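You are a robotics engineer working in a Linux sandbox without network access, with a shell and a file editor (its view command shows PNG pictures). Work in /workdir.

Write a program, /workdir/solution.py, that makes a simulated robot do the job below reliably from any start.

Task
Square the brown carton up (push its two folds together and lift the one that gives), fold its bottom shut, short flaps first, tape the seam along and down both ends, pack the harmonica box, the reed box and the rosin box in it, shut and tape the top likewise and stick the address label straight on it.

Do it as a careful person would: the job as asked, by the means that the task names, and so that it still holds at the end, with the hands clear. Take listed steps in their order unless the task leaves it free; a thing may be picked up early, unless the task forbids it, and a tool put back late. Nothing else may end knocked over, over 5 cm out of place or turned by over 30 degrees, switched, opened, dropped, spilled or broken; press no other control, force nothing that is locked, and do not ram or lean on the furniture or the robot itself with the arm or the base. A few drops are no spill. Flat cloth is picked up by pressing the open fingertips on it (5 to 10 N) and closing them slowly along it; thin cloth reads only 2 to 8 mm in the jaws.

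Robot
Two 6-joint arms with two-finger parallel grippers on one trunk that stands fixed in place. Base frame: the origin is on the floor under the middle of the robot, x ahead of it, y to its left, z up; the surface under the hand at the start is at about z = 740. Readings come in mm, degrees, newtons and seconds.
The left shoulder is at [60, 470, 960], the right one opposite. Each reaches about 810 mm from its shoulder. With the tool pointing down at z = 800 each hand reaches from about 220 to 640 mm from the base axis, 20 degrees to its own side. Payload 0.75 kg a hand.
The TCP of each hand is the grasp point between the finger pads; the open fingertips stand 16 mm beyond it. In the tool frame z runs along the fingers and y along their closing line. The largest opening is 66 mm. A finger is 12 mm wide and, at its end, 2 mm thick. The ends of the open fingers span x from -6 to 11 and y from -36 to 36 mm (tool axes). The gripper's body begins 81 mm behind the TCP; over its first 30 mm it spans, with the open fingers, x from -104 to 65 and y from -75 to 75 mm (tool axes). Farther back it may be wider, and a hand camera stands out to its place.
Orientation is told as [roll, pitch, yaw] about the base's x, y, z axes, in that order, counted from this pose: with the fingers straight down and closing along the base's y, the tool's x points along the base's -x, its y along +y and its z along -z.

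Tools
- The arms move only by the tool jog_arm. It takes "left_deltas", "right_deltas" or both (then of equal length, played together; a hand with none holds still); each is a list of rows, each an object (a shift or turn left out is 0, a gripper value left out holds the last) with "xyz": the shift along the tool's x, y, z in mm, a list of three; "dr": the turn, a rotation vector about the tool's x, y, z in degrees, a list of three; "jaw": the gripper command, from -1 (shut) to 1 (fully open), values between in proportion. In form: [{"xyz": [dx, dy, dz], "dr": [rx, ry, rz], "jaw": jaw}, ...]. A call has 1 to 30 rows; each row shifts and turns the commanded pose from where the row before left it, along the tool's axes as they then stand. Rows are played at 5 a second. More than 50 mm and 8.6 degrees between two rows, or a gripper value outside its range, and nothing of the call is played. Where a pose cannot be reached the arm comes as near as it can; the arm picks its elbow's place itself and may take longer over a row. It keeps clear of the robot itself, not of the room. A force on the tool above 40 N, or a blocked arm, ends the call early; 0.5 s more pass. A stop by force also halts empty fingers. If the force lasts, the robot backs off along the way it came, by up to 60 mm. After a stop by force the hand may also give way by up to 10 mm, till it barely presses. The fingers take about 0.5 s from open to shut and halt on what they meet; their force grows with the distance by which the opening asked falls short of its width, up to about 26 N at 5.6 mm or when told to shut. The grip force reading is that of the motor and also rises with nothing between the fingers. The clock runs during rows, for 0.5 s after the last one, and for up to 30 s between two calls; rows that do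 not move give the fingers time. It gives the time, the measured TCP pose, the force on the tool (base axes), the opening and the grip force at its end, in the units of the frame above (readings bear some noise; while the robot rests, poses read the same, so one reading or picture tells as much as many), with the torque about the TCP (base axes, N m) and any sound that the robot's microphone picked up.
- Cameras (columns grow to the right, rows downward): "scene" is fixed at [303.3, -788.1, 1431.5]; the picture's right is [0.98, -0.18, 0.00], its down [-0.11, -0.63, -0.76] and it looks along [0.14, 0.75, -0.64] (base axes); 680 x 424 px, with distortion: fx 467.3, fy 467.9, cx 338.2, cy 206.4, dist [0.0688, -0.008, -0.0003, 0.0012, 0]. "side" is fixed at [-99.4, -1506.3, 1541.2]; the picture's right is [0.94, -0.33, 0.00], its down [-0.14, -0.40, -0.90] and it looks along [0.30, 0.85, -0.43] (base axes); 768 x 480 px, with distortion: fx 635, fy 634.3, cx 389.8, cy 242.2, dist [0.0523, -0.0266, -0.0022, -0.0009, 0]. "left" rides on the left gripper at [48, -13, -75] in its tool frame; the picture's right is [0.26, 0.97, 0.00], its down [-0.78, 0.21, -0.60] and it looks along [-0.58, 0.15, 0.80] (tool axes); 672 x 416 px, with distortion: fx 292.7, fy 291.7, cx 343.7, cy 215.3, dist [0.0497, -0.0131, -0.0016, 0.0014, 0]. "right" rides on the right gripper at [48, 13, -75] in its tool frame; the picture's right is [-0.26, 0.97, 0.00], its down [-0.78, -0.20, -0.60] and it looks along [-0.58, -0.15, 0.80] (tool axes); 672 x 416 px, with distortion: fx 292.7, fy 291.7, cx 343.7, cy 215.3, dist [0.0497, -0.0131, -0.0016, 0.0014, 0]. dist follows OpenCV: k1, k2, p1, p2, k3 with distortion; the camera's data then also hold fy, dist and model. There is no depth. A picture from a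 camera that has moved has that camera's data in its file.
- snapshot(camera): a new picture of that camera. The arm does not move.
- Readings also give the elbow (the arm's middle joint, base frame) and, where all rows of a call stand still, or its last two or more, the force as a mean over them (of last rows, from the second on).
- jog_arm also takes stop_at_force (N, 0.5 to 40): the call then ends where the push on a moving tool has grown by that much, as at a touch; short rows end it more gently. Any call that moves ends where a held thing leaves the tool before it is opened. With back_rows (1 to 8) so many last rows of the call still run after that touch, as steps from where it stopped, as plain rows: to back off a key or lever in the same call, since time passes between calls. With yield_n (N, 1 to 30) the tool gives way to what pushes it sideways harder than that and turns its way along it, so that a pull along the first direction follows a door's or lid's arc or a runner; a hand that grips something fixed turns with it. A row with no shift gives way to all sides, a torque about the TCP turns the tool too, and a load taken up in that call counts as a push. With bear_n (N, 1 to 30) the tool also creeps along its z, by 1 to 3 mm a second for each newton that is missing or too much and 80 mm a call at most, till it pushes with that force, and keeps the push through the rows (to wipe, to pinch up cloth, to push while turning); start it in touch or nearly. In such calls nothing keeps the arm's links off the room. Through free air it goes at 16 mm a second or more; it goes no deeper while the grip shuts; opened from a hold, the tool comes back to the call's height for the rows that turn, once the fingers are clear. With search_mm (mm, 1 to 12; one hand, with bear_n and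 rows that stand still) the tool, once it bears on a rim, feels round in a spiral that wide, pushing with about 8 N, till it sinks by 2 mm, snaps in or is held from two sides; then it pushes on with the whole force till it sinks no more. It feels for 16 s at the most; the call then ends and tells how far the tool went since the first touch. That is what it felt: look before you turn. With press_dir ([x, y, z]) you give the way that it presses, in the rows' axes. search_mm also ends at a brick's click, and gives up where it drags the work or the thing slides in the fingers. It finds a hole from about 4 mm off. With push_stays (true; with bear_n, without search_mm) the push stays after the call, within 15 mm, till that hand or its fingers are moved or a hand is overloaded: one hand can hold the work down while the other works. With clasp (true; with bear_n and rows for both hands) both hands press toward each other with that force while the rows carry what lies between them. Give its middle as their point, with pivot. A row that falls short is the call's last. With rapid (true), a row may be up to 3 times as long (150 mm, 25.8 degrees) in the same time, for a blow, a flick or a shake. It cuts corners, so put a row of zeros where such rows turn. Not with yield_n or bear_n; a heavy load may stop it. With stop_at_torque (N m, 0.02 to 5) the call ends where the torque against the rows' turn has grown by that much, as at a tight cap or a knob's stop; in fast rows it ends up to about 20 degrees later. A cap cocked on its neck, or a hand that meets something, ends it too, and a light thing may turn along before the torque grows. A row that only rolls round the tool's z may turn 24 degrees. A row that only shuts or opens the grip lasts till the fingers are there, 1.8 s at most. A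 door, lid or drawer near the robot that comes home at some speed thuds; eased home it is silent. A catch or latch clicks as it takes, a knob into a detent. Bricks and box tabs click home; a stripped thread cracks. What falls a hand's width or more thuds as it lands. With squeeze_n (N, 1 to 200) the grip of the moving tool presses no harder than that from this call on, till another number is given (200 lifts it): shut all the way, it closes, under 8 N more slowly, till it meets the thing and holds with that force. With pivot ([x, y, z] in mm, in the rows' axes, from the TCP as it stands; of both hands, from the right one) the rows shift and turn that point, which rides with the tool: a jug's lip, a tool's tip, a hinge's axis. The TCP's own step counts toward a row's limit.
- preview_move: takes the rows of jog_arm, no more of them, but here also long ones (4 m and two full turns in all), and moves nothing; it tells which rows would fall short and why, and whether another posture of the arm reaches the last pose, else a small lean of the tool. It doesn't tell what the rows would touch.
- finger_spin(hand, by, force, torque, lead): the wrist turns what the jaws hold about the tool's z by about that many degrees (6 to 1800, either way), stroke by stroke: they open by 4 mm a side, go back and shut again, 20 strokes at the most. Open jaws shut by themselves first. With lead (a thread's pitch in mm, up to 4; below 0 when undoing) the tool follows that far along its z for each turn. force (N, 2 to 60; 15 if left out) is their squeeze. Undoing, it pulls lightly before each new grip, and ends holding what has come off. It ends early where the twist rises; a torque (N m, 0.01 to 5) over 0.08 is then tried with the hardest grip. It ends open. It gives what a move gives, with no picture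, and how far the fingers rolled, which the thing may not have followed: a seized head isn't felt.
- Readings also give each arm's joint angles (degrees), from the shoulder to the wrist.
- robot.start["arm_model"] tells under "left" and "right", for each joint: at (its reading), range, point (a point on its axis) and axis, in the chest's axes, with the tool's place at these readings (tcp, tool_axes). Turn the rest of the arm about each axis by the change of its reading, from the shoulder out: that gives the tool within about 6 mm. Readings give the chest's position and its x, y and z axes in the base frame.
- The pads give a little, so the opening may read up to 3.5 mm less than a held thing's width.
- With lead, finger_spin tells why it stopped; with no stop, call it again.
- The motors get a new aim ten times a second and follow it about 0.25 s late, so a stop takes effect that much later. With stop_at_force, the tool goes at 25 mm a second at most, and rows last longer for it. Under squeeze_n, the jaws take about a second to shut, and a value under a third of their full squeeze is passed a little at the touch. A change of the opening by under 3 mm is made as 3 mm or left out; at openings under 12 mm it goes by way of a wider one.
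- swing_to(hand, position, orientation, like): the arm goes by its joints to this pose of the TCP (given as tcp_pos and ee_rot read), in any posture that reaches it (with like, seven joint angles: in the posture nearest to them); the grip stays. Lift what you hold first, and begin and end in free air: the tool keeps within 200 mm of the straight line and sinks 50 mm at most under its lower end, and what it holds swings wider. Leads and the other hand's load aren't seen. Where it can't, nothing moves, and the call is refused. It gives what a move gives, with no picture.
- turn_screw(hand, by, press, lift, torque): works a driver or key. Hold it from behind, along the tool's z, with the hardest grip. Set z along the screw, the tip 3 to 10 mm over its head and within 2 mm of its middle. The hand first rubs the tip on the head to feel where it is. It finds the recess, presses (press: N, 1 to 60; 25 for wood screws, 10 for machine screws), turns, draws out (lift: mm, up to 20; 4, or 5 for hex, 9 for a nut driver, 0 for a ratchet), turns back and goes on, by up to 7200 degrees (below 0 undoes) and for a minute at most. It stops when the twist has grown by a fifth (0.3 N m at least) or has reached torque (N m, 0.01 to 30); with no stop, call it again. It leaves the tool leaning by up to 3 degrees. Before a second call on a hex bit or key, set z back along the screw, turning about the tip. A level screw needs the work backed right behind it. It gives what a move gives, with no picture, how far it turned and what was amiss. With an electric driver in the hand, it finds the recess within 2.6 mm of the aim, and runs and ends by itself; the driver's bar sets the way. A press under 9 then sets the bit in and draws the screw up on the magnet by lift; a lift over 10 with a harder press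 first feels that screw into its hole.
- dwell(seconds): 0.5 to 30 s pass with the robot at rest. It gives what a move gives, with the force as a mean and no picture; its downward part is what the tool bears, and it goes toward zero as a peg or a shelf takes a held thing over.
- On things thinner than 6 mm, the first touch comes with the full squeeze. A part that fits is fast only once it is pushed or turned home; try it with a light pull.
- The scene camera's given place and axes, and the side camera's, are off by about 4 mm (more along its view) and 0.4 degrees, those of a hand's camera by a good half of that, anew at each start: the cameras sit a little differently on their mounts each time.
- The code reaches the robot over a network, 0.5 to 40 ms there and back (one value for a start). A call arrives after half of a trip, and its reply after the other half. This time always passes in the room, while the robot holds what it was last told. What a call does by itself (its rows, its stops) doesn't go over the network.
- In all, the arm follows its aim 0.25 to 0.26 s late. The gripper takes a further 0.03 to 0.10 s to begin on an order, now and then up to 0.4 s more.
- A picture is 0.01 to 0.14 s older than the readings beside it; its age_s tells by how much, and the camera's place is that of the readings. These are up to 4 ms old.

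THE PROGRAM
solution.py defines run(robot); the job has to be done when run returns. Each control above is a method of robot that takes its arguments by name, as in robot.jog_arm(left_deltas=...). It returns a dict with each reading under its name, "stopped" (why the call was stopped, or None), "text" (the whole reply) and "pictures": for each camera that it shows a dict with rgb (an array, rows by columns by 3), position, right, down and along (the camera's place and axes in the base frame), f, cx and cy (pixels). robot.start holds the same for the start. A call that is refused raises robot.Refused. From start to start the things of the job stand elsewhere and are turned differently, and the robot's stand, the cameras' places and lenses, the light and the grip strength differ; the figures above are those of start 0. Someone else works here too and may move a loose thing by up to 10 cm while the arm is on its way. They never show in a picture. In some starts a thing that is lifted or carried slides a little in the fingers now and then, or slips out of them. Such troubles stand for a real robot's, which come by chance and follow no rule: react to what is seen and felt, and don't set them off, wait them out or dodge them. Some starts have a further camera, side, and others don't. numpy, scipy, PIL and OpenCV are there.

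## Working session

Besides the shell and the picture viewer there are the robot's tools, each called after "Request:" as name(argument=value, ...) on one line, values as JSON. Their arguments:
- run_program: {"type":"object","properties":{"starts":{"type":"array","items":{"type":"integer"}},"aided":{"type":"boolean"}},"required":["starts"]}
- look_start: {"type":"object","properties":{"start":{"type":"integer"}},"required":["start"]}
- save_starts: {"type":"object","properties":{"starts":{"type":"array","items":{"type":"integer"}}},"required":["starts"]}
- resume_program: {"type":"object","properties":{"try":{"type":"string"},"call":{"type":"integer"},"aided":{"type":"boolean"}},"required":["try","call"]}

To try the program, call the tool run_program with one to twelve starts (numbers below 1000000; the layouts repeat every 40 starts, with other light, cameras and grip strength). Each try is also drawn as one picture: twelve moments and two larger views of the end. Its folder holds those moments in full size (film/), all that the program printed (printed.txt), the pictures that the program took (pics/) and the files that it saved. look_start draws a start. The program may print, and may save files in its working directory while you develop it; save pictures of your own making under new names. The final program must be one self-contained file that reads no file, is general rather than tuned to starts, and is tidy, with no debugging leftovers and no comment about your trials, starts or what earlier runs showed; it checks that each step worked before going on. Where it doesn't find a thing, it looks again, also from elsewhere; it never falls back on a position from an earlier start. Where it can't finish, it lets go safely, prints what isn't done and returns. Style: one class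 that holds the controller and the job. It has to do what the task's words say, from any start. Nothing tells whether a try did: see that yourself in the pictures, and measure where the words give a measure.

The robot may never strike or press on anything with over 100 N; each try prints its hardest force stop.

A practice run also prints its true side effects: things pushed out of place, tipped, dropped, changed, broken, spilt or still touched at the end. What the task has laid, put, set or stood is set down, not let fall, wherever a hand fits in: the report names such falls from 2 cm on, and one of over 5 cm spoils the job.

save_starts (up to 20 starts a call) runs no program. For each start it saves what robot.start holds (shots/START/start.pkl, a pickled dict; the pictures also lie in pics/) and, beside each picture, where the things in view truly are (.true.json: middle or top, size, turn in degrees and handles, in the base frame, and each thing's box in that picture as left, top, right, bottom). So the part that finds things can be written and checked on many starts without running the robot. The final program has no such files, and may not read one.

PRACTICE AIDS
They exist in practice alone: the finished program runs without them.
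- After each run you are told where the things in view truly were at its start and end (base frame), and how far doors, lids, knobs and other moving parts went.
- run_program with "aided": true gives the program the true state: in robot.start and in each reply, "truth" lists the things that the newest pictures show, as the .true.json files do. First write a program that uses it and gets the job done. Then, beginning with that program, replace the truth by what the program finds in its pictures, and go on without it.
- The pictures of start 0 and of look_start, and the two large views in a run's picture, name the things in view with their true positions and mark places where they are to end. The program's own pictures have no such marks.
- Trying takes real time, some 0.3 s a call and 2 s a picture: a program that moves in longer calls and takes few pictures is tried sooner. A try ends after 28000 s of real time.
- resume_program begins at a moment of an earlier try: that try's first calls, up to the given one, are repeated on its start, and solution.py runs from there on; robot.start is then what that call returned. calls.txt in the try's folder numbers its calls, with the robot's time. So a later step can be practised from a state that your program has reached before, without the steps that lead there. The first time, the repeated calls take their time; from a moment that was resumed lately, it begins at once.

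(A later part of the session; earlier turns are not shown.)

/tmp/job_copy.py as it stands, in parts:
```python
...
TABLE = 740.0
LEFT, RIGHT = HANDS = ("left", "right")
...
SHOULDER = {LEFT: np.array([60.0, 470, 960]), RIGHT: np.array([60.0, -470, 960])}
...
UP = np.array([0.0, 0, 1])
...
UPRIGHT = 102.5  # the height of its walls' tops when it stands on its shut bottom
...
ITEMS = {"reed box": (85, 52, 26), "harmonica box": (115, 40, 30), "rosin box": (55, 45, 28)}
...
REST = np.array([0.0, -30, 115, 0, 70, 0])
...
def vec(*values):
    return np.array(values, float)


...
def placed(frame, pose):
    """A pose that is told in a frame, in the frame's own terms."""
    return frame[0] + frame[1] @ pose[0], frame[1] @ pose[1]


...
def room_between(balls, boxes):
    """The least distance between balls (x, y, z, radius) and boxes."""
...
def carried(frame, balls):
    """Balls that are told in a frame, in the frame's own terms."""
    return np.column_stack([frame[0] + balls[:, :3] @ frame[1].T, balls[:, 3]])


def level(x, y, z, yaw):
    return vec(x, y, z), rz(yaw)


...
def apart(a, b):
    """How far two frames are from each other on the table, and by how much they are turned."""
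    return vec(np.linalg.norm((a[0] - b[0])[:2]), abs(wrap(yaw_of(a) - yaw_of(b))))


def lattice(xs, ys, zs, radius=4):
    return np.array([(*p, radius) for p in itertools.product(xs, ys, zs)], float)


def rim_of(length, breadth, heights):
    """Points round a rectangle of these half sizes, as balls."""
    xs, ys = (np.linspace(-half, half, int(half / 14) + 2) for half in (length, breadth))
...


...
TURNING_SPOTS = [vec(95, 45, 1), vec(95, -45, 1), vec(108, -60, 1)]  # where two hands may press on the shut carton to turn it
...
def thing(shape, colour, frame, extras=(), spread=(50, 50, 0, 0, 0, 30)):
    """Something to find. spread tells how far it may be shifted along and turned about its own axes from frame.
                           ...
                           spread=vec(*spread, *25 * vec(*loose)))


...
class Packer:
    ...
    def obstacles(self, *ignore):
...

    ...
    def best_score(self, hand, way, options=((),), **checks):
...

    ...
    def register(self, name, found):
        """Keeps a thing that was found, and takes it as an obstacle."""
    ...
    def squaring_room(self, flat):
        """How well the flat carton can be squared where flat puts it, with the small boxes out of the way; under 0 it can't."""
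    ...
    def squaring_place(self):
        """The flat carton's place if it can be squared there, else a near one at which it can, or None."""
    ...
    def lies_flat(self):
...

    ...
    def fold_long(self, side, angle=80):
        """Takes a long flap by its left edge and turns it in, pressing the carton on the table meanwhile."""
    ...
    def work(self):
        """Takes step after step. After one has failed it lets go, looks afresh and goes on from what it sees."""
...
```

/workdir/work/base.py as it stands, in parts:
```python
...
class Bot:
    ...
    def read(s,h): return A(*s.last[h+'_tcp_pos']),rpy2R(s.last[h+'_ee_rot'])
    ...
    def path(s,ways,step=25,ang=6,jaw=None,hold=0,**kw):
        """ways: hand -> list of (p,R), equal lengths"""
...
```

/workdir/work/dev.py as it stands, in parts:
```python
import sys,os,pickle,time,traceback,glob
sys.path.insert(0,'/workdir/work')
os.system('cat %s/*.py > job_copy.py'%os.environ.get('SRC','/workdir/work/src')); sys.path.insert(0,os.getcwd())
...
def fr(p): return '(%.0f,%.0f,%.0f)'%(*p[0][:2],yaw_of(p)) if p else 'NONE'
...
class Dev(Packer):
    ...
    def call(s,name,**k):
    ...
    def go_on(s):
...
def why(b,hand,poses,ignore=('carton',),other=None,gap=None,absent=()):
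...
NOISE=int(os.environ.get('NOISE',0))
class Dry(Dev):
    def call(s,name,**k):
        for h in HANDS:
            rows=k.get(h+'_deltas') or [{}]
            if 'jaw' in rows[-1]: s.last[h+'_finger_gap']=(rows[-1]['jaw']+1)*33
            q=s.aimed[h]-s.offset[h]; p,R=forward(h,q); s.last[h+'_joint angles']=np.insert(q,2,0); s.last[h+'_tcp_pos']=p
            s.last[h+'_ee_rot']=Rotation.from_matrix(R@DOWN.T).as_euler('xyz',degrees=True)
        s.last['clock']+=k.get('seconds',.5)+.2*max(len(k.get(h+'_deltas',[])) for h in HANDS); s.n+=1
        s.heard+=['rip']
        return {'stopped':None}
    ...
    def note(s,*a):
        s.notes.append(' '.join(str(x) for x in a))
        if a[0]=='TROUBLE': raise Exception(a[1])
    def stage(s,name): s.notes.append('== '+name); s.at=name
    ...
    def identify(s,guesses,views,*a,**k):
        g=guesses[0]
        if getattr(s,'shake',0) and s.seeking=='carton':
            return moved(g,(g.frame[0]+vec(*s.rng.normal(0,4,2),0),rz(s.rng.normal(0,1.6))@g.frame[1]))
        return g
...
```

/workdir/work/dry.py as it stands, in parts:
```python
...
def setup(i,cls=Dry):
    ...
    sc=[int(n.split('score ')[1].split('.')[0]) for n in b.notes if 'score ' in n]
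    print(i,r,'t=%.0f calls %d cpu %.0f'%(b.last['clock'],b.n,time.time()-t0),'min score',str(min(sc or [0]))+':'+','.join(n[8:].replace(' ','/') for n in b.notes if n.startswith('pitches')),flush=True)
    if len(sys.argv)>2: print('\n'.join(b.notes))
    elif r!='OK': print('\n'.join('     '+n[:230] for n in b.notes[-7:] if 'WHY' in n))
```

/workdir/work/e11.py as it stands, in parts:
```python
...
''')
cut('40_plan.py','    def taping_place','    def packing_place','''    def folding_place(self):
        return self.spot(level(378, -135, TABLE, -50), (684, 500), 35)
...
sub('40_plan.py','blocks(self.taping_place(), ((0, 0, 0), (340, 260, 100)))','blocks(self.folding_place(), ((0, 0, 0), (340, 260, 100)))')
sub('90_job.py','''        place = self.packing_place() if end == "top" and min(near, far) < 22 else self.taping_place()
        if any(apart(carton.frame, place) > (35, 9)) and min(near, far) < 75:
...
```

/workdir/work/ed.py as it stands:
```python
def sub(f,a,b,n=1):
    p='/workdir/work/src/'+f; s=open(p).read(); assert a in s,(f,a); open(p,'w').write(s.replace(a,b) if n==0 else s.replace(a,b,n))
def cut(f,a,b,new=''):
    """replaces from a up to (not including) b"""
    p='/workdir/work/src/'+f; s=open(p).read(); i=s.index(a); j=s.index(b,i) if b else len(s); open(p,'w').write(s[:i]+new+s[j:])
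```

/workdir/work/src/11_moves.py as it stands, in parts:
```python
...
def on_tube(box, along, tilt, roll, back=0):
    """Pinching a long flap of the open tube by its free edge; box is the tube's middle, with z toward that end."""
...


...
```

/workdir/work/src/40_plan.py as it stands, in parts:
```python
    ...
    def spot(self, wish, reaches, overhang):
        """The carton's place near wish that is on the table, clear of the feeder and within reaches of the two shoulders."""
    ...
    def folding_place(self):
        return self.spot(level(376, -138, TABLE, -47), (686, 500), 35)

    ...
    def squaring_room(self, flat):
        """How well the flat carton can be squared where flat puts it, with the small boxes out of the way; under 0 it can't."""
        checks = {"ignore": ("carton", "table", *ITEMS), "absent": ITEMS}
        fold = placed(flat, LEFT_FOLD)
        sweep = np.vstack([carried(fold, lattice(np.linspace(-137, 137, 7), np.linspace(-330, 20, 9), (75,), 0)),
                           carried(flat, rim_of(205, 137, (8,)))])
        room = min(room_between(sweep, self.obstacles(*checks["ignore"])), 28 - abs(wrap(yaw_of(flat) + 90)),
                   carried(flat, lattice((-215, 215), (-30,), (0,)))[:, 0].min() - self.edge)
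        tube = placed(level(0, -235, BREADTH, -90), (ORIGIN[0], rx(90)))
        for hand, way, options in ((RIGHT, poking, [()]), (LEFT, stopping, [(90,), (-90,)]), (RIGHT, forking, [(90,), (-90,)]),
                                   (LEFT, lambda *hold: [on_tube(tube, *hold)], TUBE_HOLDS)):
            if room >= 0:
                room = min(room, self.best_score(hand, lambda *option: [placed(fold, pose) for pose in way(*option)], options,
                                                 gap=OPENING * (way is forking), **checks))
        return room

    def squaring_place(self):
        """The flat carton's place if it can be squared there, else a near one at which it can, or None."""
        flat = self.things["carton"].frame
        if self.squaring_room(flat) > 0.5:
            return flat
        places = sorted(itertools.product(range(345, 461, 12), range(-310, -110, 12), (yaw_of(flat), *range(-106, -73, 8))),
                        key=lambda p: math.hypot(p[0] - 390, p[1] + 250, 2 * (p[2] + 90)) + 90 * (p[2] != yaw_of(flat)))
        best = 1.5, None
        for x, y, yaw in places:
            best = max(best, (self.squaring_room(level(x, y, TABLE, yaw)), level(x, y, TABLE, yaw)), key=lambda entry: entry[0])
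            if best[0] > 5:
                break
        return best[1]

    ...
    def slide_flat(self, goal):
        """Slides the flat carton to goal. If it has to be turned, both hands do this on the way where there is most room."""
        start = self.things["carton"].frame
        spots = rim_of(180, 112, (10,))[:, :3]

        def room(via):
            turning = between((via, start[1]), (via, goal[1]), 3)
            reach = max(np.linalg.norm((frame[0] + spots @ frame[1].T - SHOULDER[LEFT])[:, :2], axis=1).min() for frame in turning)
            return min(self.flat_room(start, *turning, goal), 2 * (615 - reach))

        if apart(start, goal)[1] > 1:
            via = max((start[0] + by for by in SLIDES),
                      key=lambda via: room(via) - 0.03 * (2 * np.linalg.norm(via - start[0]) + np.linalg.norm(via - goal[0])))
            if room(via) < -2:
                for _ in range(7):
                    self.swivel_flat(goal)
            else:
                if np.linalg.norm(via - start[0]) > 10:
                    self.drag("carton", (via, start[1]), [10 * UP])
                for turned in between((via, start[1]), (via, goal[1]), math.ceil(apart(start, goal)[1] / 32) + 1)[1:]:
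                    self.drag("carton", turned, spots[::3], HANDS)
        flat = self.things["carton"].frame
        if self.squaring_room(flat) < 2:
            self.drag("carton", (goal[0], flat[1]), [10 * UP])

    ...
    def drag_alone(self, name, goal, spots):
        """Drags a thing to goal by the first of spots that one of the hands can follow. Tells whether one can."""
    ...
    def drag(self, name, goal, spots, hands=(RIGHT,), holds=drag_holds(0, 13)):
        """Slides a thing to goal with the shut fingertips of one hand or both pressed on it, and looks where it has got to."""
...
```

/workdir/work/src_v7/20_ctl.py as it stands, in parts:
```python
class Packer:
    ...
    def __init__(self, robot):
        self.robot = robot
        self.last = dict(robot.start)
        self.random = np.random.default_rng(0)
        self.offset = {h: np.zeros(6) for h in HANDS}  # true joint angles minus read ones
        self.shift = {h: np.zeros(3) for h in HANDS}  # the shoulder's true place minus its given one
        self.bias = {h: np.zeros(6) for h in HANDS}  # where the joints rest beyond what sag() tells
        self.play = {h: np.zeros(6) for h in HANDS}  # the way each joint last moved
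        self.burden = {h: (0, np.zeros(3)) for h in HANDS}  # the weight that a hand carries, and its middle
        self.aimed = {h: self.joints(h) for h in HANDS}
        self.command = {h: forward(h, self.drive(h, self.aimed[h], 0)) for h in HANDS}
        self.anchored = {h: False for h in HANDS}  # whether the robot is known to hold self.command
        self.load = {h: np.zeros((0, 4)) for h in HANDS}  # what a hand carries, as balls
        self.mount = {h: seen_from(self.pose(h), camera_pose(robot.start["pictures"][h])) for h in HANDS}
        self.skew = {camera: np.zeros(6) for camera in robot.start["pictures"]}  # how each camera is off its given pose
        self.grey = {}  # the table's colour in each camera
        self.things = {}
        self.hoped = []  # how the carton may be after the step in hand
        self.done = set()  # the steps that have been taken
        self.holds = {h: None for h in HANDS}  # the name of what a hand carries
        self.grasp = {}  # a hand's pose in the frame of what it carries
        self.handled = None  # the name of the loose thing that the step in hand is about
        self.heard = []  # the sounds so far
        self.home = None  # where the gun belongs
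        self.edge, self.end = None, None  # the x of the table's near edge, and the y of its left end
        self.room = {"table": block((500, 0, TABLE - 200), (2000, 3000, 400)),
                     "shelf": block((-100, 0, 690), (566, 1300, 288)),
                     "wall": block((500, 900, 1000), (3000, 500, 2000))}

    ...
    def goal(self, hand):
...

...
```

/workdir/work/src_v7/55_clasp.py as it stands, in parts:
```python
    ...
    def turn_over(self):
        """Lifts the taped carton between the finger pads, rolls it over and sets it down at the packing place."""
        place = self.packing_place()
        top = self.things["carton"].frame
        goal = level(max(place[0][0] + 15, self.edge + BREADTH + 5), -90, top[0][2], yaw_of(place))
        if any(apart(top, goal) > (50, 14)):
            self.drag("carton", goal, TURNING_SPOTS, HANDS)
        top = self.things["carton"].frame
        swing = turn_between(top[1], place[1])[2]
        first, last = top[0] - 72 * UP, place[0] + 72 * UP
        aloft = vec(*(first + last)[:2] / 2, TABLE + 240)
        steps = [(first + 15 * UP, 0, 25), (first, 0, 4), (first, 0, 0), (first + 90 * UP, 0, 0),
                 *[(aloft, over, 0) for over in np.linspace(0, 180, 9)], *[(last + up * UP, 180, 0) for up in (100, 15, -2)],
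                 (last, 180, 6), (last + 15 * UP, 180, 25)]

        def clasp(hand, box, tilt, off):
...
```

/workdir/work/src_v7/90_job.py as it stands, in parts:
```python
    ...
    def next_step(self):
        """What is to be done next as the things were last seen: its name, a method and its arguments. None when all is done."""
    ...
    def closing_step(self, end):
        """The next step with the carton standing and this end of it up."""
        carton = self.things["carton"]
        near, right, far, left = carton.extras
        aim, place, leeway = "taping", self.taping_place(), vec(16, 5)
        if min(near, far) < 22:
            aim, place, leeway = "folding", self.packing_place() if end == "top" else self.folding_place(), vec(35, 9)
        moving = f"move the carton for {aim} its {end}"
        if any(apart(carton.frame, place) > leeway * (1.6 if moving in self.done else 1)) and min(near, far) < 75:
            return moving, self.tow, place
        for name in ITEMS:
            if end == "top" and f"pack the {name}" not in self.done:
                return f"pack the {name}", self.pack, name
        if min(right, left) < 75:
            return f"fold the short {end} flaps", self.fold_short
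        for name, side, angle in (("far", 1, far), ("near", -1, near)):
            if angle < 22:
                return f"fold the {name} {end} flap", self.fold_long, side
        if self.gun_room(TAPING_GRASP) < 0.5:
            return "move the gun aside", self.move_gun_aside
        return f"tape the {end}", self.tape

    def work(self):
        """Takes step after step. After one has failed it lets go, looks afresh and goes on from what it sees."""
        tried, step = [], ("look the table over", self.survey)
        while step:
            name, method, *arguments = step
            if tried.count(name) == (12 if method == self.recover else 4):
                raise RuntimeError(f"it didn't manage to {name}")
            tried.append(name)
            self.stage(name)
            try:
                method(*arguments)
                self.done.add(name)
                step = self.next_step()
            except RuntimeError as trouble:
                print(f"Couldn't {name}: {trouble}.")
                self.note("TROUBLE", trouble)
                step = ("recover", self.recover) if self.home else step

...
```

```bash
cd /workdir; work/sec 073 14 "stand the|fold the" 170;  cat /tmp/dn1.txt
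```

```text
== s11 #235 t=468 20:38 stand the carton up
 case17/3 carton tube_s (377,-316,-86) [94.2] err [-1.2 0.1 0.2] [-0.] a0.72 tilt 0 
pinched #244 L p[ 238 -165 918] e[-1 0 0] F[-1 9 4] g2.6 R p[ 177 -322 1148] e[-2 -2 3] F[1 0 0] g66 | [371, -231, 742] -86 0 bbf=0 fbf=0 ftf=0 lw=94 rw=94
step #247 L p[ 293 -92 1045] e[-1 -1 -8] F[-1 -1 -4] g2.6 | [287, -167, 827] -85 39 bbf=-2 fbf=0 ftf=1 lw=93 rw=93
step #250 L p[ 393 -26 1010] e[-1 0 -8] F[ 8 -12 1] g2.6 | [310, -191, 878] -47 89 bbf=-2 fbf=0 ftf=1 lw=90 rw=90
step #253 L p[ 394 -27 1004] e[ 0 -1 -1] F[ 7 -10 5] g2.6 | [309, -192, 876] -47 90 bbf=-1 fbf=0 ftf=1 lw=89 rw=89
free #256 L p[ 378 -7 1044] e[ 1 0 -5] F[ 6 -7 1] g39.6 R p[ 176 -322 1149] e[-2 -2 4] F[0 0 0] g66 | [309, -192, 876] -47 90 bbf=-1 fbf=0 ftf=1 lw=89 rw=89
 case18/4 carton upturn (372,-133,-47) [ 0.1 0. -1.5 -0. ] err [-0.3 -0.1 -0.1] [-1. 0. 1. 0.] a0.73 tilt 90 
== s12 #263 t=500 20:38 fold the short bottom flaps
 case19/2 carton upturn (372,-133,-47) [ 0.1 0. -1.5 -0. ] err [-0.5 -0.4 0.1] [-1. 1. 1. -1.] a0.69 tilt 90 
dwelt #280 L p[317 -73 892] e[ 3 -1 5] F[-1 4 1] g0 R p[ 432 -191 891] e[-1 6 5] F[-4 0 2] g0 | [309, -190, 876] -47 90 bbf=-1 fbf=0 lbf=140 lw=89 rbf=145 rw=89
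 case20/4 carton upturn (372,-131,-47) [ 0.1 89.9 -1.5 87.1] err [-1. 0.1 -0.2] [-0. 0. -0. 3.] a0.84 tilt 90 
== s13 #288 t=569 20:40 fold the far bottom flap
STOPPED
end #290 L p[ 313 77 1183] e[-1 -1 0] F[ 0 0 -4] g65.7 R p[ 196 -252 1188] e[-1 1 2] F[3 2 4] g65.7 | [309, -190, 876] -47 90 bbf=-1 btf=1 fbf=0 lbf=87 lw=89 rbf=89 rw=89
2(2:128/14,124/14,128/22,124/22) 4(2:128/14,124/14,124/22,124/22) 6(2:128/14,124/14,124/22,124/22) 8(2:128/14,124/14,128/22,124/22) 10(2:128/14,124/14,128/22,124/22) 12(2:128/16,124/30,128/22,124/22) 14(2:128/14,124/14,128/22,124/22) 16(2:128/14,124/14,128/22,124/22) 18(2:128/14,124/14,124/22,124/22) 20(2:128/14,124/14,128/22,124/22) 22(2:128/14,124/22,124/22,124/22) 24(2:128/14,124/14,128/22,124/22) 26(2:128/14,124/14,124/22,124/22) 28(2:128/14,124/14,124/22,124/22) 30(1:128/14,124/14,128/22,124/22) 34(2:128/14,124/14,120/22,120/22) 36(2:128/14,124/14,128/22,124/22) 38(2:128/14,124/14,128/22,124/22) 1(2:128/14,124/14,124/22,124/22) 3(2:128/14,124/14,124/22,124/22) 5(2:128/14,124/14,124/22,124/22) 7(2:128/14,124/18,128/22,124/22) 9(2:128/14,124/14,128/22,124/22) 11(2:128/14,124/14,124/22,124/22) 13(2:128/14,124/14,128/22,124/22) 15(2:128/14,124/14,124/22,124/22) 17(2:128/24,124/14,128/22,124/24) 19(2:128/14,124/14,128/22,124/22) 21(2:128/14,124/14,128/22,124/22) 23(2:128/14,124/14,120/22,120/22) 25(2:128/14,124/14,128/22,124/22) 27(2:128/14,124/14,124/22,124/22) 29(2:128/14,124/14,124/22,124/22) 31(2:128/14,124/14,124/22,124/22) 33(2:128/14,124/14,128/22,124/22) 35(2:128/14,124/14,120/22,120/22) 37(2:128/18,124/32,120/22,124/22) 39(2:128/14,124/14,124/22,124/22) 
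0 FAIL at slide the flat carton clear: there is no room or reach for the next move t=98 calls 60 cpu 7 min score 20:
     WHY left (array([ 152.3, -112. ,   10. ]), 0, -90) ['q4 0..0 q5 71..87 q6 88..97 q3>29 q2<67 shelf 2 first 26']
     WHY left (array([ 152.3, -112. ,   10. ]), 0, 90) ['q4 0..0 q5 71..87 q6 -91..-82 q3>28 q2<67 shelf 4 first 26']
     WHY left (array([ 152.3, -112. ,   10. ]), 0, 0) ['q4 0..0 q5 72..88 q6 -1..7 q3>26 q2<68 shelf 2 first 21']
     WHY right (array([ 152.3, -112. ,   10. ]), 0, 0) ['q4 0..0 q5 38..58 q6 -28..-23 q3>89 q2<38 gun 49 first 57']
     WHY right (array([ 152.3, -112. ,   10. ]), 0, 90) ['q4 0..0 q5 38..58 q6 61..66 q3>89 q2<38 gun 63 first 57']
     WHY right (array([ 152.3, -112. ,   10. ]), 0, -90) ['q4 0..0 q5 37..58 q6 -118..-113 q3>89 q2<38 gun 51 first 57']
32 FAIL at fold the short bottom flaps: there is no room or reach for the next move t=299 calls 113 cpu 6 min score 7:
     WHY left (42, 0) unreach [(11, 610)]
     WHY left (42, 180) unreach [(11, 607)]
     WHY left (30, 0) unreach [(11, 610)]
     WHY right (30, 0) ['q4 8..38 q5 68..109 q6 -118..-104 q3>49 q2<32 shelf 81 first 26']
     WHY right (30, 180) ['q4 8..38 q5 68..109 q6 61..74 q3>49 q2<33 clutter 77 first 26']
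     WHY right (42, 0) ['q4 8..38 q5 68..114 q6 -118..-104 q3>47 q2<37 shelf 81 first 24']
```

```bash
cd /workdir/work; cat > /tmp/e.py <<'E'
import sys; sys.path.insert(0,'/workdir/work')
from ed import *
sub('20_ctl.py','''        self.heard = []  # the sounds''','''        self.cramped = False  # whether the last step failed for want of reach
        self.heard = []  # the sounds''')
sub('90_job.py','''                self.done.add(name)
                step = self.next_step()
''','''                self.done.add(name)
                self.cramped &= method == self.recover
                step = self.next_step()
''')
sub('90_job.py','''                step = ("recover", self.recover) if self.home else step''','''                self.cramped |= "reach" in str(trouble)
                step = ("recover", self.recover) if self.home else step''')
sub('90_job.py','''        if any(apart(carton.frame, place) > leeway * (1.6 if moving in self.done else 1)) and min(near, far) < 75:''','''        if any(apart(carton.frame, place) > leeway * (0.15 if self.cramped else 1.6 if moving in self.done else 1)) and min(near, far) < 75:''')
sub('55_clasp.py','''        if any(apart(top, goal) > (50, 14)):
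            self.drag("carton", goal, TURNING_SPOTS, HANDS)
''','''        if self.cramped:
            self.drag_alone("carton", (goal[0], top[1]), [UP])
        if any(apart(self.things["carton"].frame, goal) > (50, 14)):
            self.drag("carton", goal, TURNING_SPOTS, HANDS)
''')
sub('40_plan.py','''            reach = max(np.linalg.norm((frame[0] + spots @ frame[1].T - SHOULDER[LEFT])[:, :2], axis=1).min() for frame in turning)
''','''            reach = max(min(math.dist(spot[:2], SHOULDER[LEFT][:2]) for spot in frame[0] + spots @ frame[1].T if spot[0] > 235)
                        for frame in turning)
''')
sub('40_plan.py','if room(via) < -2:','if room(via) < -2 or self.cramped:')
E
python3 /tmp/e.py
python3 - <<'E'
s=open('/workdir/work/dev.py').read()
s=s.replace("if a[0]=='TROUBLE': raise Exception(a[1])","if a[0]=='TROUBLE' and not NOISE: raise Exception(a[1])")
s=s.replace("s.heard+=['rip']","s.heard+=['rip']*2")
s=s.replace("s.rng.normal(0,4,2)","s.rng.normal(0,5,2)")
open('/workdir/work/dev.py','w').write(s)
s=open('/workdir/work/dry.py').read()
s=s.replace("""    if len(sys.argv)>2:""","""    for k,n in enumerate(b.notes):
        if n.startswith('TROUBLE'): print('   ',i,[m for m in b.notes[:k] if m.startswith('==')][-1][3:],'->',n[8:50])
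    if len(sys.argv)>2:""").replace("""+':'+','.join(n[8:].replace(' ','/') for n in b.notes if n.startswith('pitches'))""","")
open('/workdir/work/dry.py','w').write(s)
E
cat > /tmp/m.py <<'E'
import sys; sys.path.insert(0,'/workdir/work')
from dry import *
import copy
b=setup(1)
for n in ITEMS: b.room.pop(n)
def ok(step,shape,z,flaps,frame):
    b.register('carton',thing(shape,'brown',level(*frame[:2],TABLE+z,frame[2]),flaps))
    for h in HANDS: b.aimed[h]=REST.copy()
    b.call('x'); b.notes=[]
    try: step(); return True
    except Exception as e: return False
b.review=lambda:None
for name,step,shape,z,flaps,nom in (('short b',b.fold_short,upturned_shape,187.5,(0,0,0,0),(376,-138,-47)),('far b',lambda:b.fold_long(1),upturned_shape,187.5,(0,90,0,90),(376,-138,-47)),('near b',lambda:b.fold_long(-1),upturned_shape,187.5,(0,90,38,90),(376,-138,-47)),
   ('short t',b.fold_short,upright_shape,UPRIGHT,(0,0,0,0),(335,-35,-85)),('far t',lambda:b.fold_long(1),upright_shape,UPRIGHT,(0,90,0,90),(335,-35,-85)),('near t',lambda:b.fold_long(-1),upright_shape,UPRIGHT,(0,90,38,90),(335,-35,-85))):
    out=[]
    for d in ((1,0,0),(-1,0,0),(0,1,0),(0,-1,0),(0,0,.33),(0,0,-.33)):
        m=0
        for k in (6,12,18,24,36):
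            if not ok(step,shape,z,flaps,vec(*nom)+k*vec(*d)): break
            m=k
        out.append(m)
    print(name,'+x -x +y -y +yaw/3 -yaw/3',out,flush=True)
E
python3 /tmp/m.py
```

```text
short b +x -x +y -y +yaw/3 -yaw/3 [18, 36, 36, 6, 24, 36]
far b +x -x +y -y +yaw/3 -yaw/3 [36, 36, 36, 36, 36, 36]
near b +x -x +y -y +yaw/3 -yaw/3 [36, 36, 36, 36, 36, 36]
short t +x -x +y -y +yaw/3 -yaw/3 [36, 36, 36, 36, 36, 36]
far t +x -x +y -y +yaw/3 -yaw/3 [36, 36, 36, 36, 36, 36]
near t +x -x +y -y +yaw/3 -yaw/3 [36, 36, 36, 36, 36, 36]
```

```bash
cd /workdir/work; python3 - <<'E'
import sys; sys.path.insert(0,'/workdir/work')
from ed import *
sub('40_plan.py','level(376, -138, TABLE, -47), (686, 500), 35)','level(374, -129, TABLE, -47), (678, 500), 35)')
E
NOISE=2 ./dryall; cat > /workdir/solution.py <<'E'
import sys; sys.path.insert(0,'/workdir/work')
from dev import *
def run(robot):
    Dev.fix=False; Dev(robot).go_on()
E
cp /workdir/solution.py /workdir/work/stub.py
```

```text
0(2) 2(2) 4(2) 6(2) 8(2) 10(2) 12(2) 14(2) 16(2) 18(2) 20(2) 22(2) 24(2) 26(2) 28(2) 30(1) 32(2) 34(2) 36(2) 38(2) 1(2) 3(2) 5(2) 7(2) 9(2) 11(2) 13(2) 15(2) 17(2) 19(2) 23(2) 25(2) 27(2) 29(2) 31(2) 33(2) 35(2) 37(2) 39(2) 
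    0 slide the flat carton clear -> there is no room or reach for the next mov
    8 tape the bottom -> the gun doesn't reach along the seam
21 FAIL at slide the flat carton clear: it didn't manage to slide the flat carton clearTraceback (most recent call last):
  File "/workdir/work/dry.py", line 22, in <module>
    try: b.work(); r='OK'
         ~~~~~~^^
  File "/tmp/dry4474/job_copy.py", line 2073, in work
    raise RuntimeError(f"it didn't manage to {name}")
RuntimeError: it didn't manage to slide the flat carton clear
 t=341 calls 172 cpu 22 min score 8
```

```bash
cd /workdir/work; NOISE=2 python3 dry.py "[21]" v | grep -v "chosen\|Traceback\|File\|raise\|try:\|\^\^" | cut -c1-140 | head -40; cat > /tmp/m.py <<'E'
import sys; sys.path.insert(0,'/workdir/work')
from dry import *
class D(Dry):
    def stage(s,n): Dry.stage(s,n); print(n,fr(s.things['carton'].frame),'room %.1f'%s.squaring_room(s.things['carton'].frame) if s.lies_flat() else '',fr(s.squaring_place()) if 'slide' in n else '',fr(s.things['gun'].frame)); assert 'stand' not in n
for i in (21,39):
  b=setup(i,D); print(b.edge,fr(b.things['label'].frame))
  try: b.work()
  except Exception as e: print(e)
E
NOISE=2 python3 /tmp/m.py
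```

```text
RuntimeError: it didn't manage to slide the flat carton clear
 t=341 calls 172 cpu 25 min score 8
== look the table over
== put the reed box aside
reed box left [ 0.2  0.  -1. ] score 28
== put the harmonica box aside
harmonica box left [-0.4  0.  -0.9] score 14
== put the rosin box aside
rosin box left [ 0.  0. -1.] score 24
== slide the flat carton clear
== slide the flat carton clear
== slide the flat carton clear
== slide the flat carton clear
205.0 (534,-40,3)
look the table over (349,-296,-77) room -19.0  (414,-592,8)
put the reed box aside (349,-296,-77) room -19.0  (414,-592,8)
put the harmonica box aside (349,-296,-77) room -19.0  (414,-592,8)
put the rosin box aside (349,-296,-77) room -19.0  (414,-592,8)
slide the flat carton clear (349,-296,-77) room -19.0 (357,-202,-82) (414,-592,8)
slide the flat carton clear (361,-194,-80) room -0.7 (357,-202,-82) (414,-592,8)
slide the flat carton clear (362,-198,-80) room -2.8 (357,-202,-82) (414,-592,8)
slide the flat carton clear (369,-198,-79) room -2.0 (357,-202,-82) (414,-592,8)
it didn't manage to slide the flat carton clear
223.0 (471,21,-0)
look the table over (372,-226,-172) room -68.1  (363,-632,10)
put the reed box aside (372,-226,-172) room -68.1  (363,-632,10)
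put the harmonica box aside (372,-226,-172) room -68.1  (363,-632,10)
put the rosin box aside (372,-226,-172) room -68.1  (363,-632,10)
slide the flat carton clear (372,-226,-172) room -68.1 (345,-274,-90) (363,-632,10)
square the carton (339,-272,-90) room 3.2  (363,-632,10)
stand the carton up (332,-377,-89)   (363,-632,10)
```

```bash
cd /workdir/work; cat > /tmp/m.py <<'E'
import sys; sys.path.insert(0,'/workdir/work')
from dry import *
b=setup(21)
for n in ITEMS: b.room.pop(n)
print(b.edge)
def parts(flat):
    checks = {"ignore": ("carton", "table", *ITEMS), "absent": ITEMS}; fold = placed(flat, LEFT_FOLD)
    sweep = np.vstack([carried(fold, lattice(np.linspace(-137, 137, 7), np.linspace(-330, 20, 9), (75,), 0)),carried(flat, rim_of(205, 137, (8,)))])
    o=[{n:round(room_between(sweep,b.room[n])) for n in('label','gun','clutter','shelf')},round(carried(flat, lattice((-215, 215), (-30,), (0,)))[:, 0].min() - b.edge)]
    tube = placed(level(0, -235, BREADTH, -90), (ORIGIN[0], rx(90)))
    for hand, way, options in ((RIGHT, poking, [()]), (LEFT, stopping, [(90,), (-90,)]), (RIGHT, forking, [(90,), (-90,)]),(LEFT, lambda *hold: [on_tube(tube, *hold)], TUBE_HOLDS)):
        s=b.best_score(hand, lambda *option: [placed(fold, pose) for pose in way(*option)], options,gap=OPENING * (way is forking), **checks); o.append(round(s))
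        if s<4: o.append(why(b,hand,[placed(fold,p) for p in way(*options[0])],('carton','table'),None,OPENING * (way is forking)))
    return o
for p in ((357,-202,-82),(361,-194,-80),(369,-198,-79),(350,-202,-90),(350,-215,-82),(350,-230,-90)): print(p,parts(level(p[0],p[1],TABLE,p[2])))
E
python3 /tmp/m.py | cut -c1-330
```

```text
211.0
(357, -202, -82) [{'label': 3, 'gun': 127, 'clutter': 160, 'shelf': 7}, 86, 4, ['q4 55..70 q5 43..59 q6 -150..-120 q3>127 q2<28 gun 6 first 45', 'q4 -124..-109 q5 -59..-43 q6 29..59 q3>127 q2<28 gun 6 first 45'], 4, ['jump', 'q4 -133..-63 q5 -16..-13 q6 -41..26 q3>98 q2<44 shelf 8 first 26'], 25, 4]
(361, -194, -80) [{'label': -1, 'gun': 134, 'clutter': 149, 'shelf': 4}, 83, 2, ['q4 54..68 q5 43..60 q6 -148..-119 q3>124 q2<29 gun 4 first 46', 'q4 -125..-111 q5 -60..-43 q6 31..60 q3>124 q2<29 gun 4 first 46'], 2, ['jump', 'q4 -132..-55 q5 -15..-11 q6 -48..27 q3>101 q2<43 shelf 3 first 24'], 25, 4]
(369, -198, -79) [{'label': -2, 'gun': 129, 'clutter': 139, 'shelf': 9}, 88, -4, ['q4 53..65 q5 44..61 q6 -145..-120 q3>121 q2<31 gun 0 first 45', 'q4 -126..-114 q5 -61..-44 q6 34..59 q3>121 q2<31 gun 0 first 45'], 1, ['jump', 'q4 -136..-56 q5 -14..-10 q6 -46..31 q3>99 q2<44 shelf 6 first 25'], 25, 4]
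(350, -202, -90) [{'label': -2, 'gun': 112, 'clutter': 185, 'shelf': 30}, 109, 17, 12, 25, 5]
(350, -215, -82) [{'label': 11, 'gun': 116, 'clutter': 169, 'shelf': 0}, 79, 7, 3, ['jump', 'q4 -137..-64 q5 -16..-12 q6 -39..31 q3>96 q2<45 shelf 1 first 23'], 25, 4]
(350, -230, -90) [{'label': -2, 'gun': 84, 'clutter': 185, 'shelf': 30}, 109, 5, 12, 25, 5]
```

```bash
cd /workdir/work; python3 - <<'E'
import sys; sys.path.insert(0,'/workdir/work')
from ed import *
sub('40_plan.py','*range(-106, -73, 8))','*range(-106, -73, 4))')
sub('40_plan.py','room = min(room_between(sweep, self.obstacles(*checks["ignore"])), 28','room = min(room_between(sweep, self.obstacles(*checks["ignore"])) + 3, 28')
E
for k in 2 3; do NOISE=$k ./dryall "[21,39,0,2]"; done
```

```text
21(2) 0(2) 39(2) 2(2) 
    0 slide the flat carton clear -> there is no room or reach for the next mov
21(2) 0(2) 39(2) 2(2) 
    0 slide the flat carton clear -> there is no room or reach for the next mov
```

Request:
run_program(starts=[39,12,16,3,6,7,9,10,15,17,18,22], aided=true)

```text
start 39: the program ran to its end; ended at 570 s after 330 calls; force stops 0; side effects: none; picture: runs/074_start39/film.png
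truly, at the start (base frame, mm): brown carton middle [455.0, -216.0, 742.0], turned -172.0 degrees; harmonica box middle [336.0, 187.0, 755.0], turned -108.0 degrees; brown carton inside top [449.0, -172.0, 828.0], turned -172.0 degrees; reed box middle [233.0, 4.0, 753.0], turned 94.0 degrees; rosin box middle [426.0, 149.0, 754.0], turned -77.0 degrees; address label middle [470.0, 20.0, 815.0], turned -90.0 degrees; brown carton back bottom flap middle [274.0, -147.0, 752.0], turned to 0.0 degrees (shut 90.0, open 0.0); brown carton back wall middle [287.0, -240.0, 752.0], turned to 178.0 degrees (shut 90.0, open 0.0); label feeder middle [496.0, 20.0, 777.0], turned -90.0 degrees; brown carton back top flap middle [300.0, -333.0, 752.0], turned to 0.0 degrees (shut 90.0, open 0.0); brown carton right top flap middle [265.0, -334.0, 745.0], turned to -0.0 degrees (shut 90.0, open 0.0); brown carton front bottom flap middle [442.0, -123.0, 742.0], turned to 0.0 degrees (shut 90.0, open 0.0); brown carton left bottom flap middle [478.0, -122.0, 749.0], turned to 0.0 degrees (shut 90.0, open 0.0); brown carton left wall middle [490.0, -211.0, 749.0], turned to 2.0 degrees (shut 90.0, open 0.0); brown carton front top flap middle [468.0, -309.0, 742.0], turned to 0.0 degrees (shut 90.0, open 0.0); brown carton left top flap middle [503.0, -300.0, 749.0], turned to 0.0 degrees (shut 90.0, open 0.0)
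truly, at the end (base frame, mm): harmonica box middle [391.0, 299.0, 755.0], turned -180.0 degrees; brown carton inside top [413.0, -195.0, 828.0], turned -122.0 degrees; reed box middle [267.0, 298.0, 753.0], turned 180.0 degrees; rosin box middle [501.0, 278.0, 754.0], turned 1.0 degrees; address label middle [470.0, 20.0, 815.0], turned -90.0 degrees; brown carton right top flap middle [418.0, -440.0, 745.0], turned to -0.0 degrees (shut 90.0, open 0.0); brown carton right wall middle [341.0, -392.0, 745.0], turned to 2.0 degrees (shut 90.0, open 0.0); brown carton back top flap middle [440.0, -412.0, 752.0], turned to 0.0 degrees (shut 90.0, open 0.0); blue tape gun middle [364.0, -636.0, 769.0], turned 10.0 degrees; brown carton back wall middle [360.0, -362.0, 752.0], turned to 178.0 degrees (shut 90.0, open 0.0); brown carton right bottom flap middle [265.0, -344.0, 745.0], turned to -0.0 degrees (shut 90.0, open 0.0); brown carton back bottom flap middle [281.0, -312.0, 752.0], turned to 0.0 degrees (shut 90.0, open 0.0)
truly, parts that move: brown carton back bottom flap turns from 90 (shut) to 0 (open) degrees: 0 at the start, 0 to 0 on the way, 0 at the end; brown carton back wall turns from 90 (shut) to 0 (open) degrees: 178 at the start, 178 to 178 on the way, 178 at the end; brown carton back top flap turns from 90 (shut) to 0 (open) degrees: 0 at the start, 0 to 0 on the way, 0 at the end; brown carton right top flap turns from 90 (shut) to 0 (open) degrees: -0 at the start, -0 to -0 on the way, -0 at the end; brown carton front bottom flap turns from 90 (shut) to 0 (open) degrees: 0 at the start, 0 to 0 on the way, 0 at the end; brown carton left bottom flap turns from 90 (shut) to 0 (open) degrees: 0 at the start, 0 to 0.4 on the way, 0.3 at the end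; brown carton left wall turns from 90 (shut) to 0 (open) degrees: 2 at the start, 2 to 2 on the way, 2 at the end; brown carton front top flap turns from 90 (shut) to 0 (open) degrees: 0 at the start, 0 to 0 on the way, 0 at the end
Couldn't put the harmonica box aside: the harmonica box has moved.
Couldn't slide the flat carton clear: there is no room or reach for the next move.
Couldn't slide the flat carton clear: there is no room or reach for the next move.
Couldn't slide the flat carton clear: there is no room or reach for the next move.
Couldn't slide the flat carton clear: there is no room or reach for the next move.
Giving up, as it didn't manage to slide the flat carton clear. Not done: square the carton, fold the short bottom flaps, tape the bottom, turn the carton over, pack the reed box, pack the harmonica box, pack the rosin box, fold the short top flaps, tape the top, lay the label on, press the label down.

start 12: the program ran to its end; ended at 958 s after 496 calls; force stops 0; side effects: none; picture: runs/074_start12/film.png
truly, at the start (base frame, mm): brown carton middle [490.0, -165.0, 742.0], turned -90.0 degrees; harmonica box middle [390.0, 198.0, 755.0], turned 37.0 degrees; brown carton inside top [445.0, -165.0, 828.0], turned -90.0 degrees; reed box middle [483.0, 76.0, 753.0], turned 9.0 degrees; rosin box middle [496.0, 236.0, 754.0], turned 71.0 degrees; address label middle [620.0, 70.0, 815.0], turned -90.0 degrees; brown carton left bottom flap middle [400.0, -130.0, 749.0], turned to 0.0 degrees (shut 90.0, open 0.0); brown carton front bottom flap middle [396.0, -165.0, 742.0], turned to 0.0 degrees (shut 90.0, open 0.0); brown carton left wall middle [490.0, -130.0, 749.0], turned to 2.0 degrees (shut 90.0,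 open 0.0); brown carton back bottom flap middle [396.0, -335.0, 752.0], turned to 0.0 degrees (shut 90.0, open 0.0); brown carton right bottom flap middle [400.0, -370.0, 745.0], turned to -0.0 degrees (shut 90.0, open 0.0); brown carton back wall middle [490.0, -335.0, 752.0], turned to 178.0 degrees (shut 90.0, open 0.0); brown carton left top flap middle [580.0, -130.0, 749.0], turned to 0.0 degrees (shut 90.0, open 0.0); brown carton front top flap middle [584.0, -165.0, 742.0], turned to 0.0 degrees (shut 90.0, open 0.0); label feeder middle [646.0, 70.0, 777.0], turned -90.0 degrees; brown carton right wall middle [490.0, -370.0, 745.0], turned to 2.0 degrees (shut 90.0, open 0.0)
truly, at the end (base frame, mm): brown carton middle [347.0, -169.0, 876.0], turned -47.0 degrees; harmonica box middle [487.0, 339.0, 755.0], turned 0.0 degrees; brown carton inside top [410.0, -110.0, 921.0], turned -47.0 degrees; reed box middle [359.0, 336.0, 753.0], turned -180.0 degrees; address label middle [620.0, 70.0, 815.0], turned -90.0 degrees; brown carton front bottom flap middle [347.0, -169.0, 970.0], turned to 0.0 degrees (shut 90.0, open 0.0); brown carton right bottom flap middle [500.0, -206.0, 966.0], turned to 0.0 degrees (shut 90.0, open 0.0); brown carton right wall middle [500.0, -206.0, 876.0], turned to 82.9 degrees (shut 90.0, open 0.0); blue tape gun middle [514.0, -586.0, 769.0], turned 10.0 degrees; brown carton right top flap middle [500.0, -206.0, 787.0], turned to 0.0 degrees (shut 90.0, open 0.0); brown carton front top flap middle [347.0, -169.0, 783.0], turned to 0.8 degrees (shut 90.0, open 0.0)
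truly, parts that move: brown carton left bottom flap turns from 90 (shut) to 0 (open) degrees: 0 at the start, 0 to 0 on the way, -0 at the end; brown carton front bottom flap turns from 90 (shut) to 0 (open) degrees: 0 at the start, 0 to 0 on the way, 0 at the end; brown carton left wall turns from 90 (shut) to 0 (open) degrees: 2 at the start, 2 to 135 on the way, 82.9 at the end; brown carton back bottom flap turns from 90 (shut) to 0 (open) degrees: 0 at the start, -2.9 to 2 on the way, 1.4 at the end; brown carton right bottom flap turns from 90 (shut) to 0 (open) degrees: -0 at the start, -0 to -0 on the way, 0 at the end; brown carton back wall turns from 90 (shut) to 0 (open) degrees: 178 at the start, 45 to 178 on the way, 97.1 at the end; brown carton left top flap turns from 90 (shut) to 0 (open) degrees: 0 at the start, 0 to 0 on the way, -0 at the end; brown carton front top flap turns from 90 (shut) to 0 (open) degrees: 0 at the start, 0 to 1.3 on the way, 0.8 at the end
Couldn't stand the carton up: the carton isn't found.
Couldn't fold the short bottom flaps: there is no room or reach for the next move.
Couldn't move the carton for folding its bottom: the carton isn't found.
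Couldn't recover: the carton isn't found.
Couldn't recover: the carton isn't found.
Couldn't recover: the carton isn't found.
Couldn't recover: the carton isn't found.
Couldn't recover: the carton isn't found.
Couldn't recover: the carton isn't found.
Couldn't move the carton for folding its bottom: the carton isn't found.
Couldn't recover: the carton isn't found.
Couldn't recover: the carton isn't found.
Couldn't recover: the carton isn't found.
Giving up, as it didn't manage to recover. Not done: fold the short bottom flaps, tape the bottom, turn the carton over, pack the reed box, pack the harmonica box, pack the rosin box, fold the short top flaps, tape the top, lay the label on, press the label down.

start 16: the program ran to its end; ended at 1533 s after 839 calls; force stops 0; side effects: none; picture: runs/074_start16/film.png
truly, at the start (base frame, mm): brown carton middle [443.0, -233.0, 742.0], turned -91.0 degrees; harmonica box middle [403.0, 53.0, 755.0], turned -132.0 degrees; brown carton inside top [398.0, -232.0, 828.0], turned -91.0 degrees; reed box middle [507.0, -40.0, 753.0], turned -87.0 degrees; rosin box middle [458.0, 254.0, 754.0], turned -41.0 degrees; address label middle [623.0, 144.0, 815.0], turned -108.0 degrees; brown carton left bottom flap middle [354.0, -196.0, 749.0], turned to 0.0 degrees (shut 90.0, open 0.0); brown carton front bottom flap middle [349.0, -231.0, 742.0], turned to 0.0 degrees (shut 90.0, open 0.0); brown carton left wall middle [444.0, -198.0, 749.0], turned to 2.0 degrees (shut 90.0, open 0.0); brown carton left top flap middle [534.0, -200.0, 749.0], turned to 0.0 degrees (shut 90.0, open 0.0); brown carton back bottom flap middle [346.0, -401.0, 752.0], turned to 0.0 degrees (shut 90.0, open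 0.0); brown carton front top flap middle [537.0, -235.0, 742.0], turned to 0.0 degrees (shut 90.0, open 0.0); brown carton back wall middle [439.0, -403.0, 752.0], turned to 178.0 degrees (shut 90.0, open 0.0); brown carton right bottom flap middle [349.0, -436.0, 745.0], turned to -0.0 degrees (shut 90.0, open 0.0); brown carton right wall middle [439.0, -438.0, 745.0], turned to 2.0 degrees (shut 90.0, open 0.0); brown carton back top flap middle [533.0, -405.0, 752.0], turned to 0.0 degrees (shut 90.0, open 0.0)
truly, at the end (base frame, mm): brown carton middle [479.0, -62.0, 792.0], turned -44.0 degrees; address label middle [393.0, -155.0, 845.0], turned -130.0 degrees; brown carton back top flap middle [392.0, -159.0, 843.0], turned to 90.3 degrees (shut 90.0, open 0.0); brown carton right top flap middle [477.0, -181.0, 839.0], turned to 90.0 degrees (shut 90.0, open 0.0); brown carton back wall middle [362.0, -190.0, 792.0], turned to 91.4 degrees (shut 90.0, open 0.0); blue tape gun middle [565.0, -611.0, 769.0], turned 8.0 degrees; brown carton right wall middle [509.0, -210.0, 792.0], turned to 88.6 degrees (shut 90.0, open 0.0)
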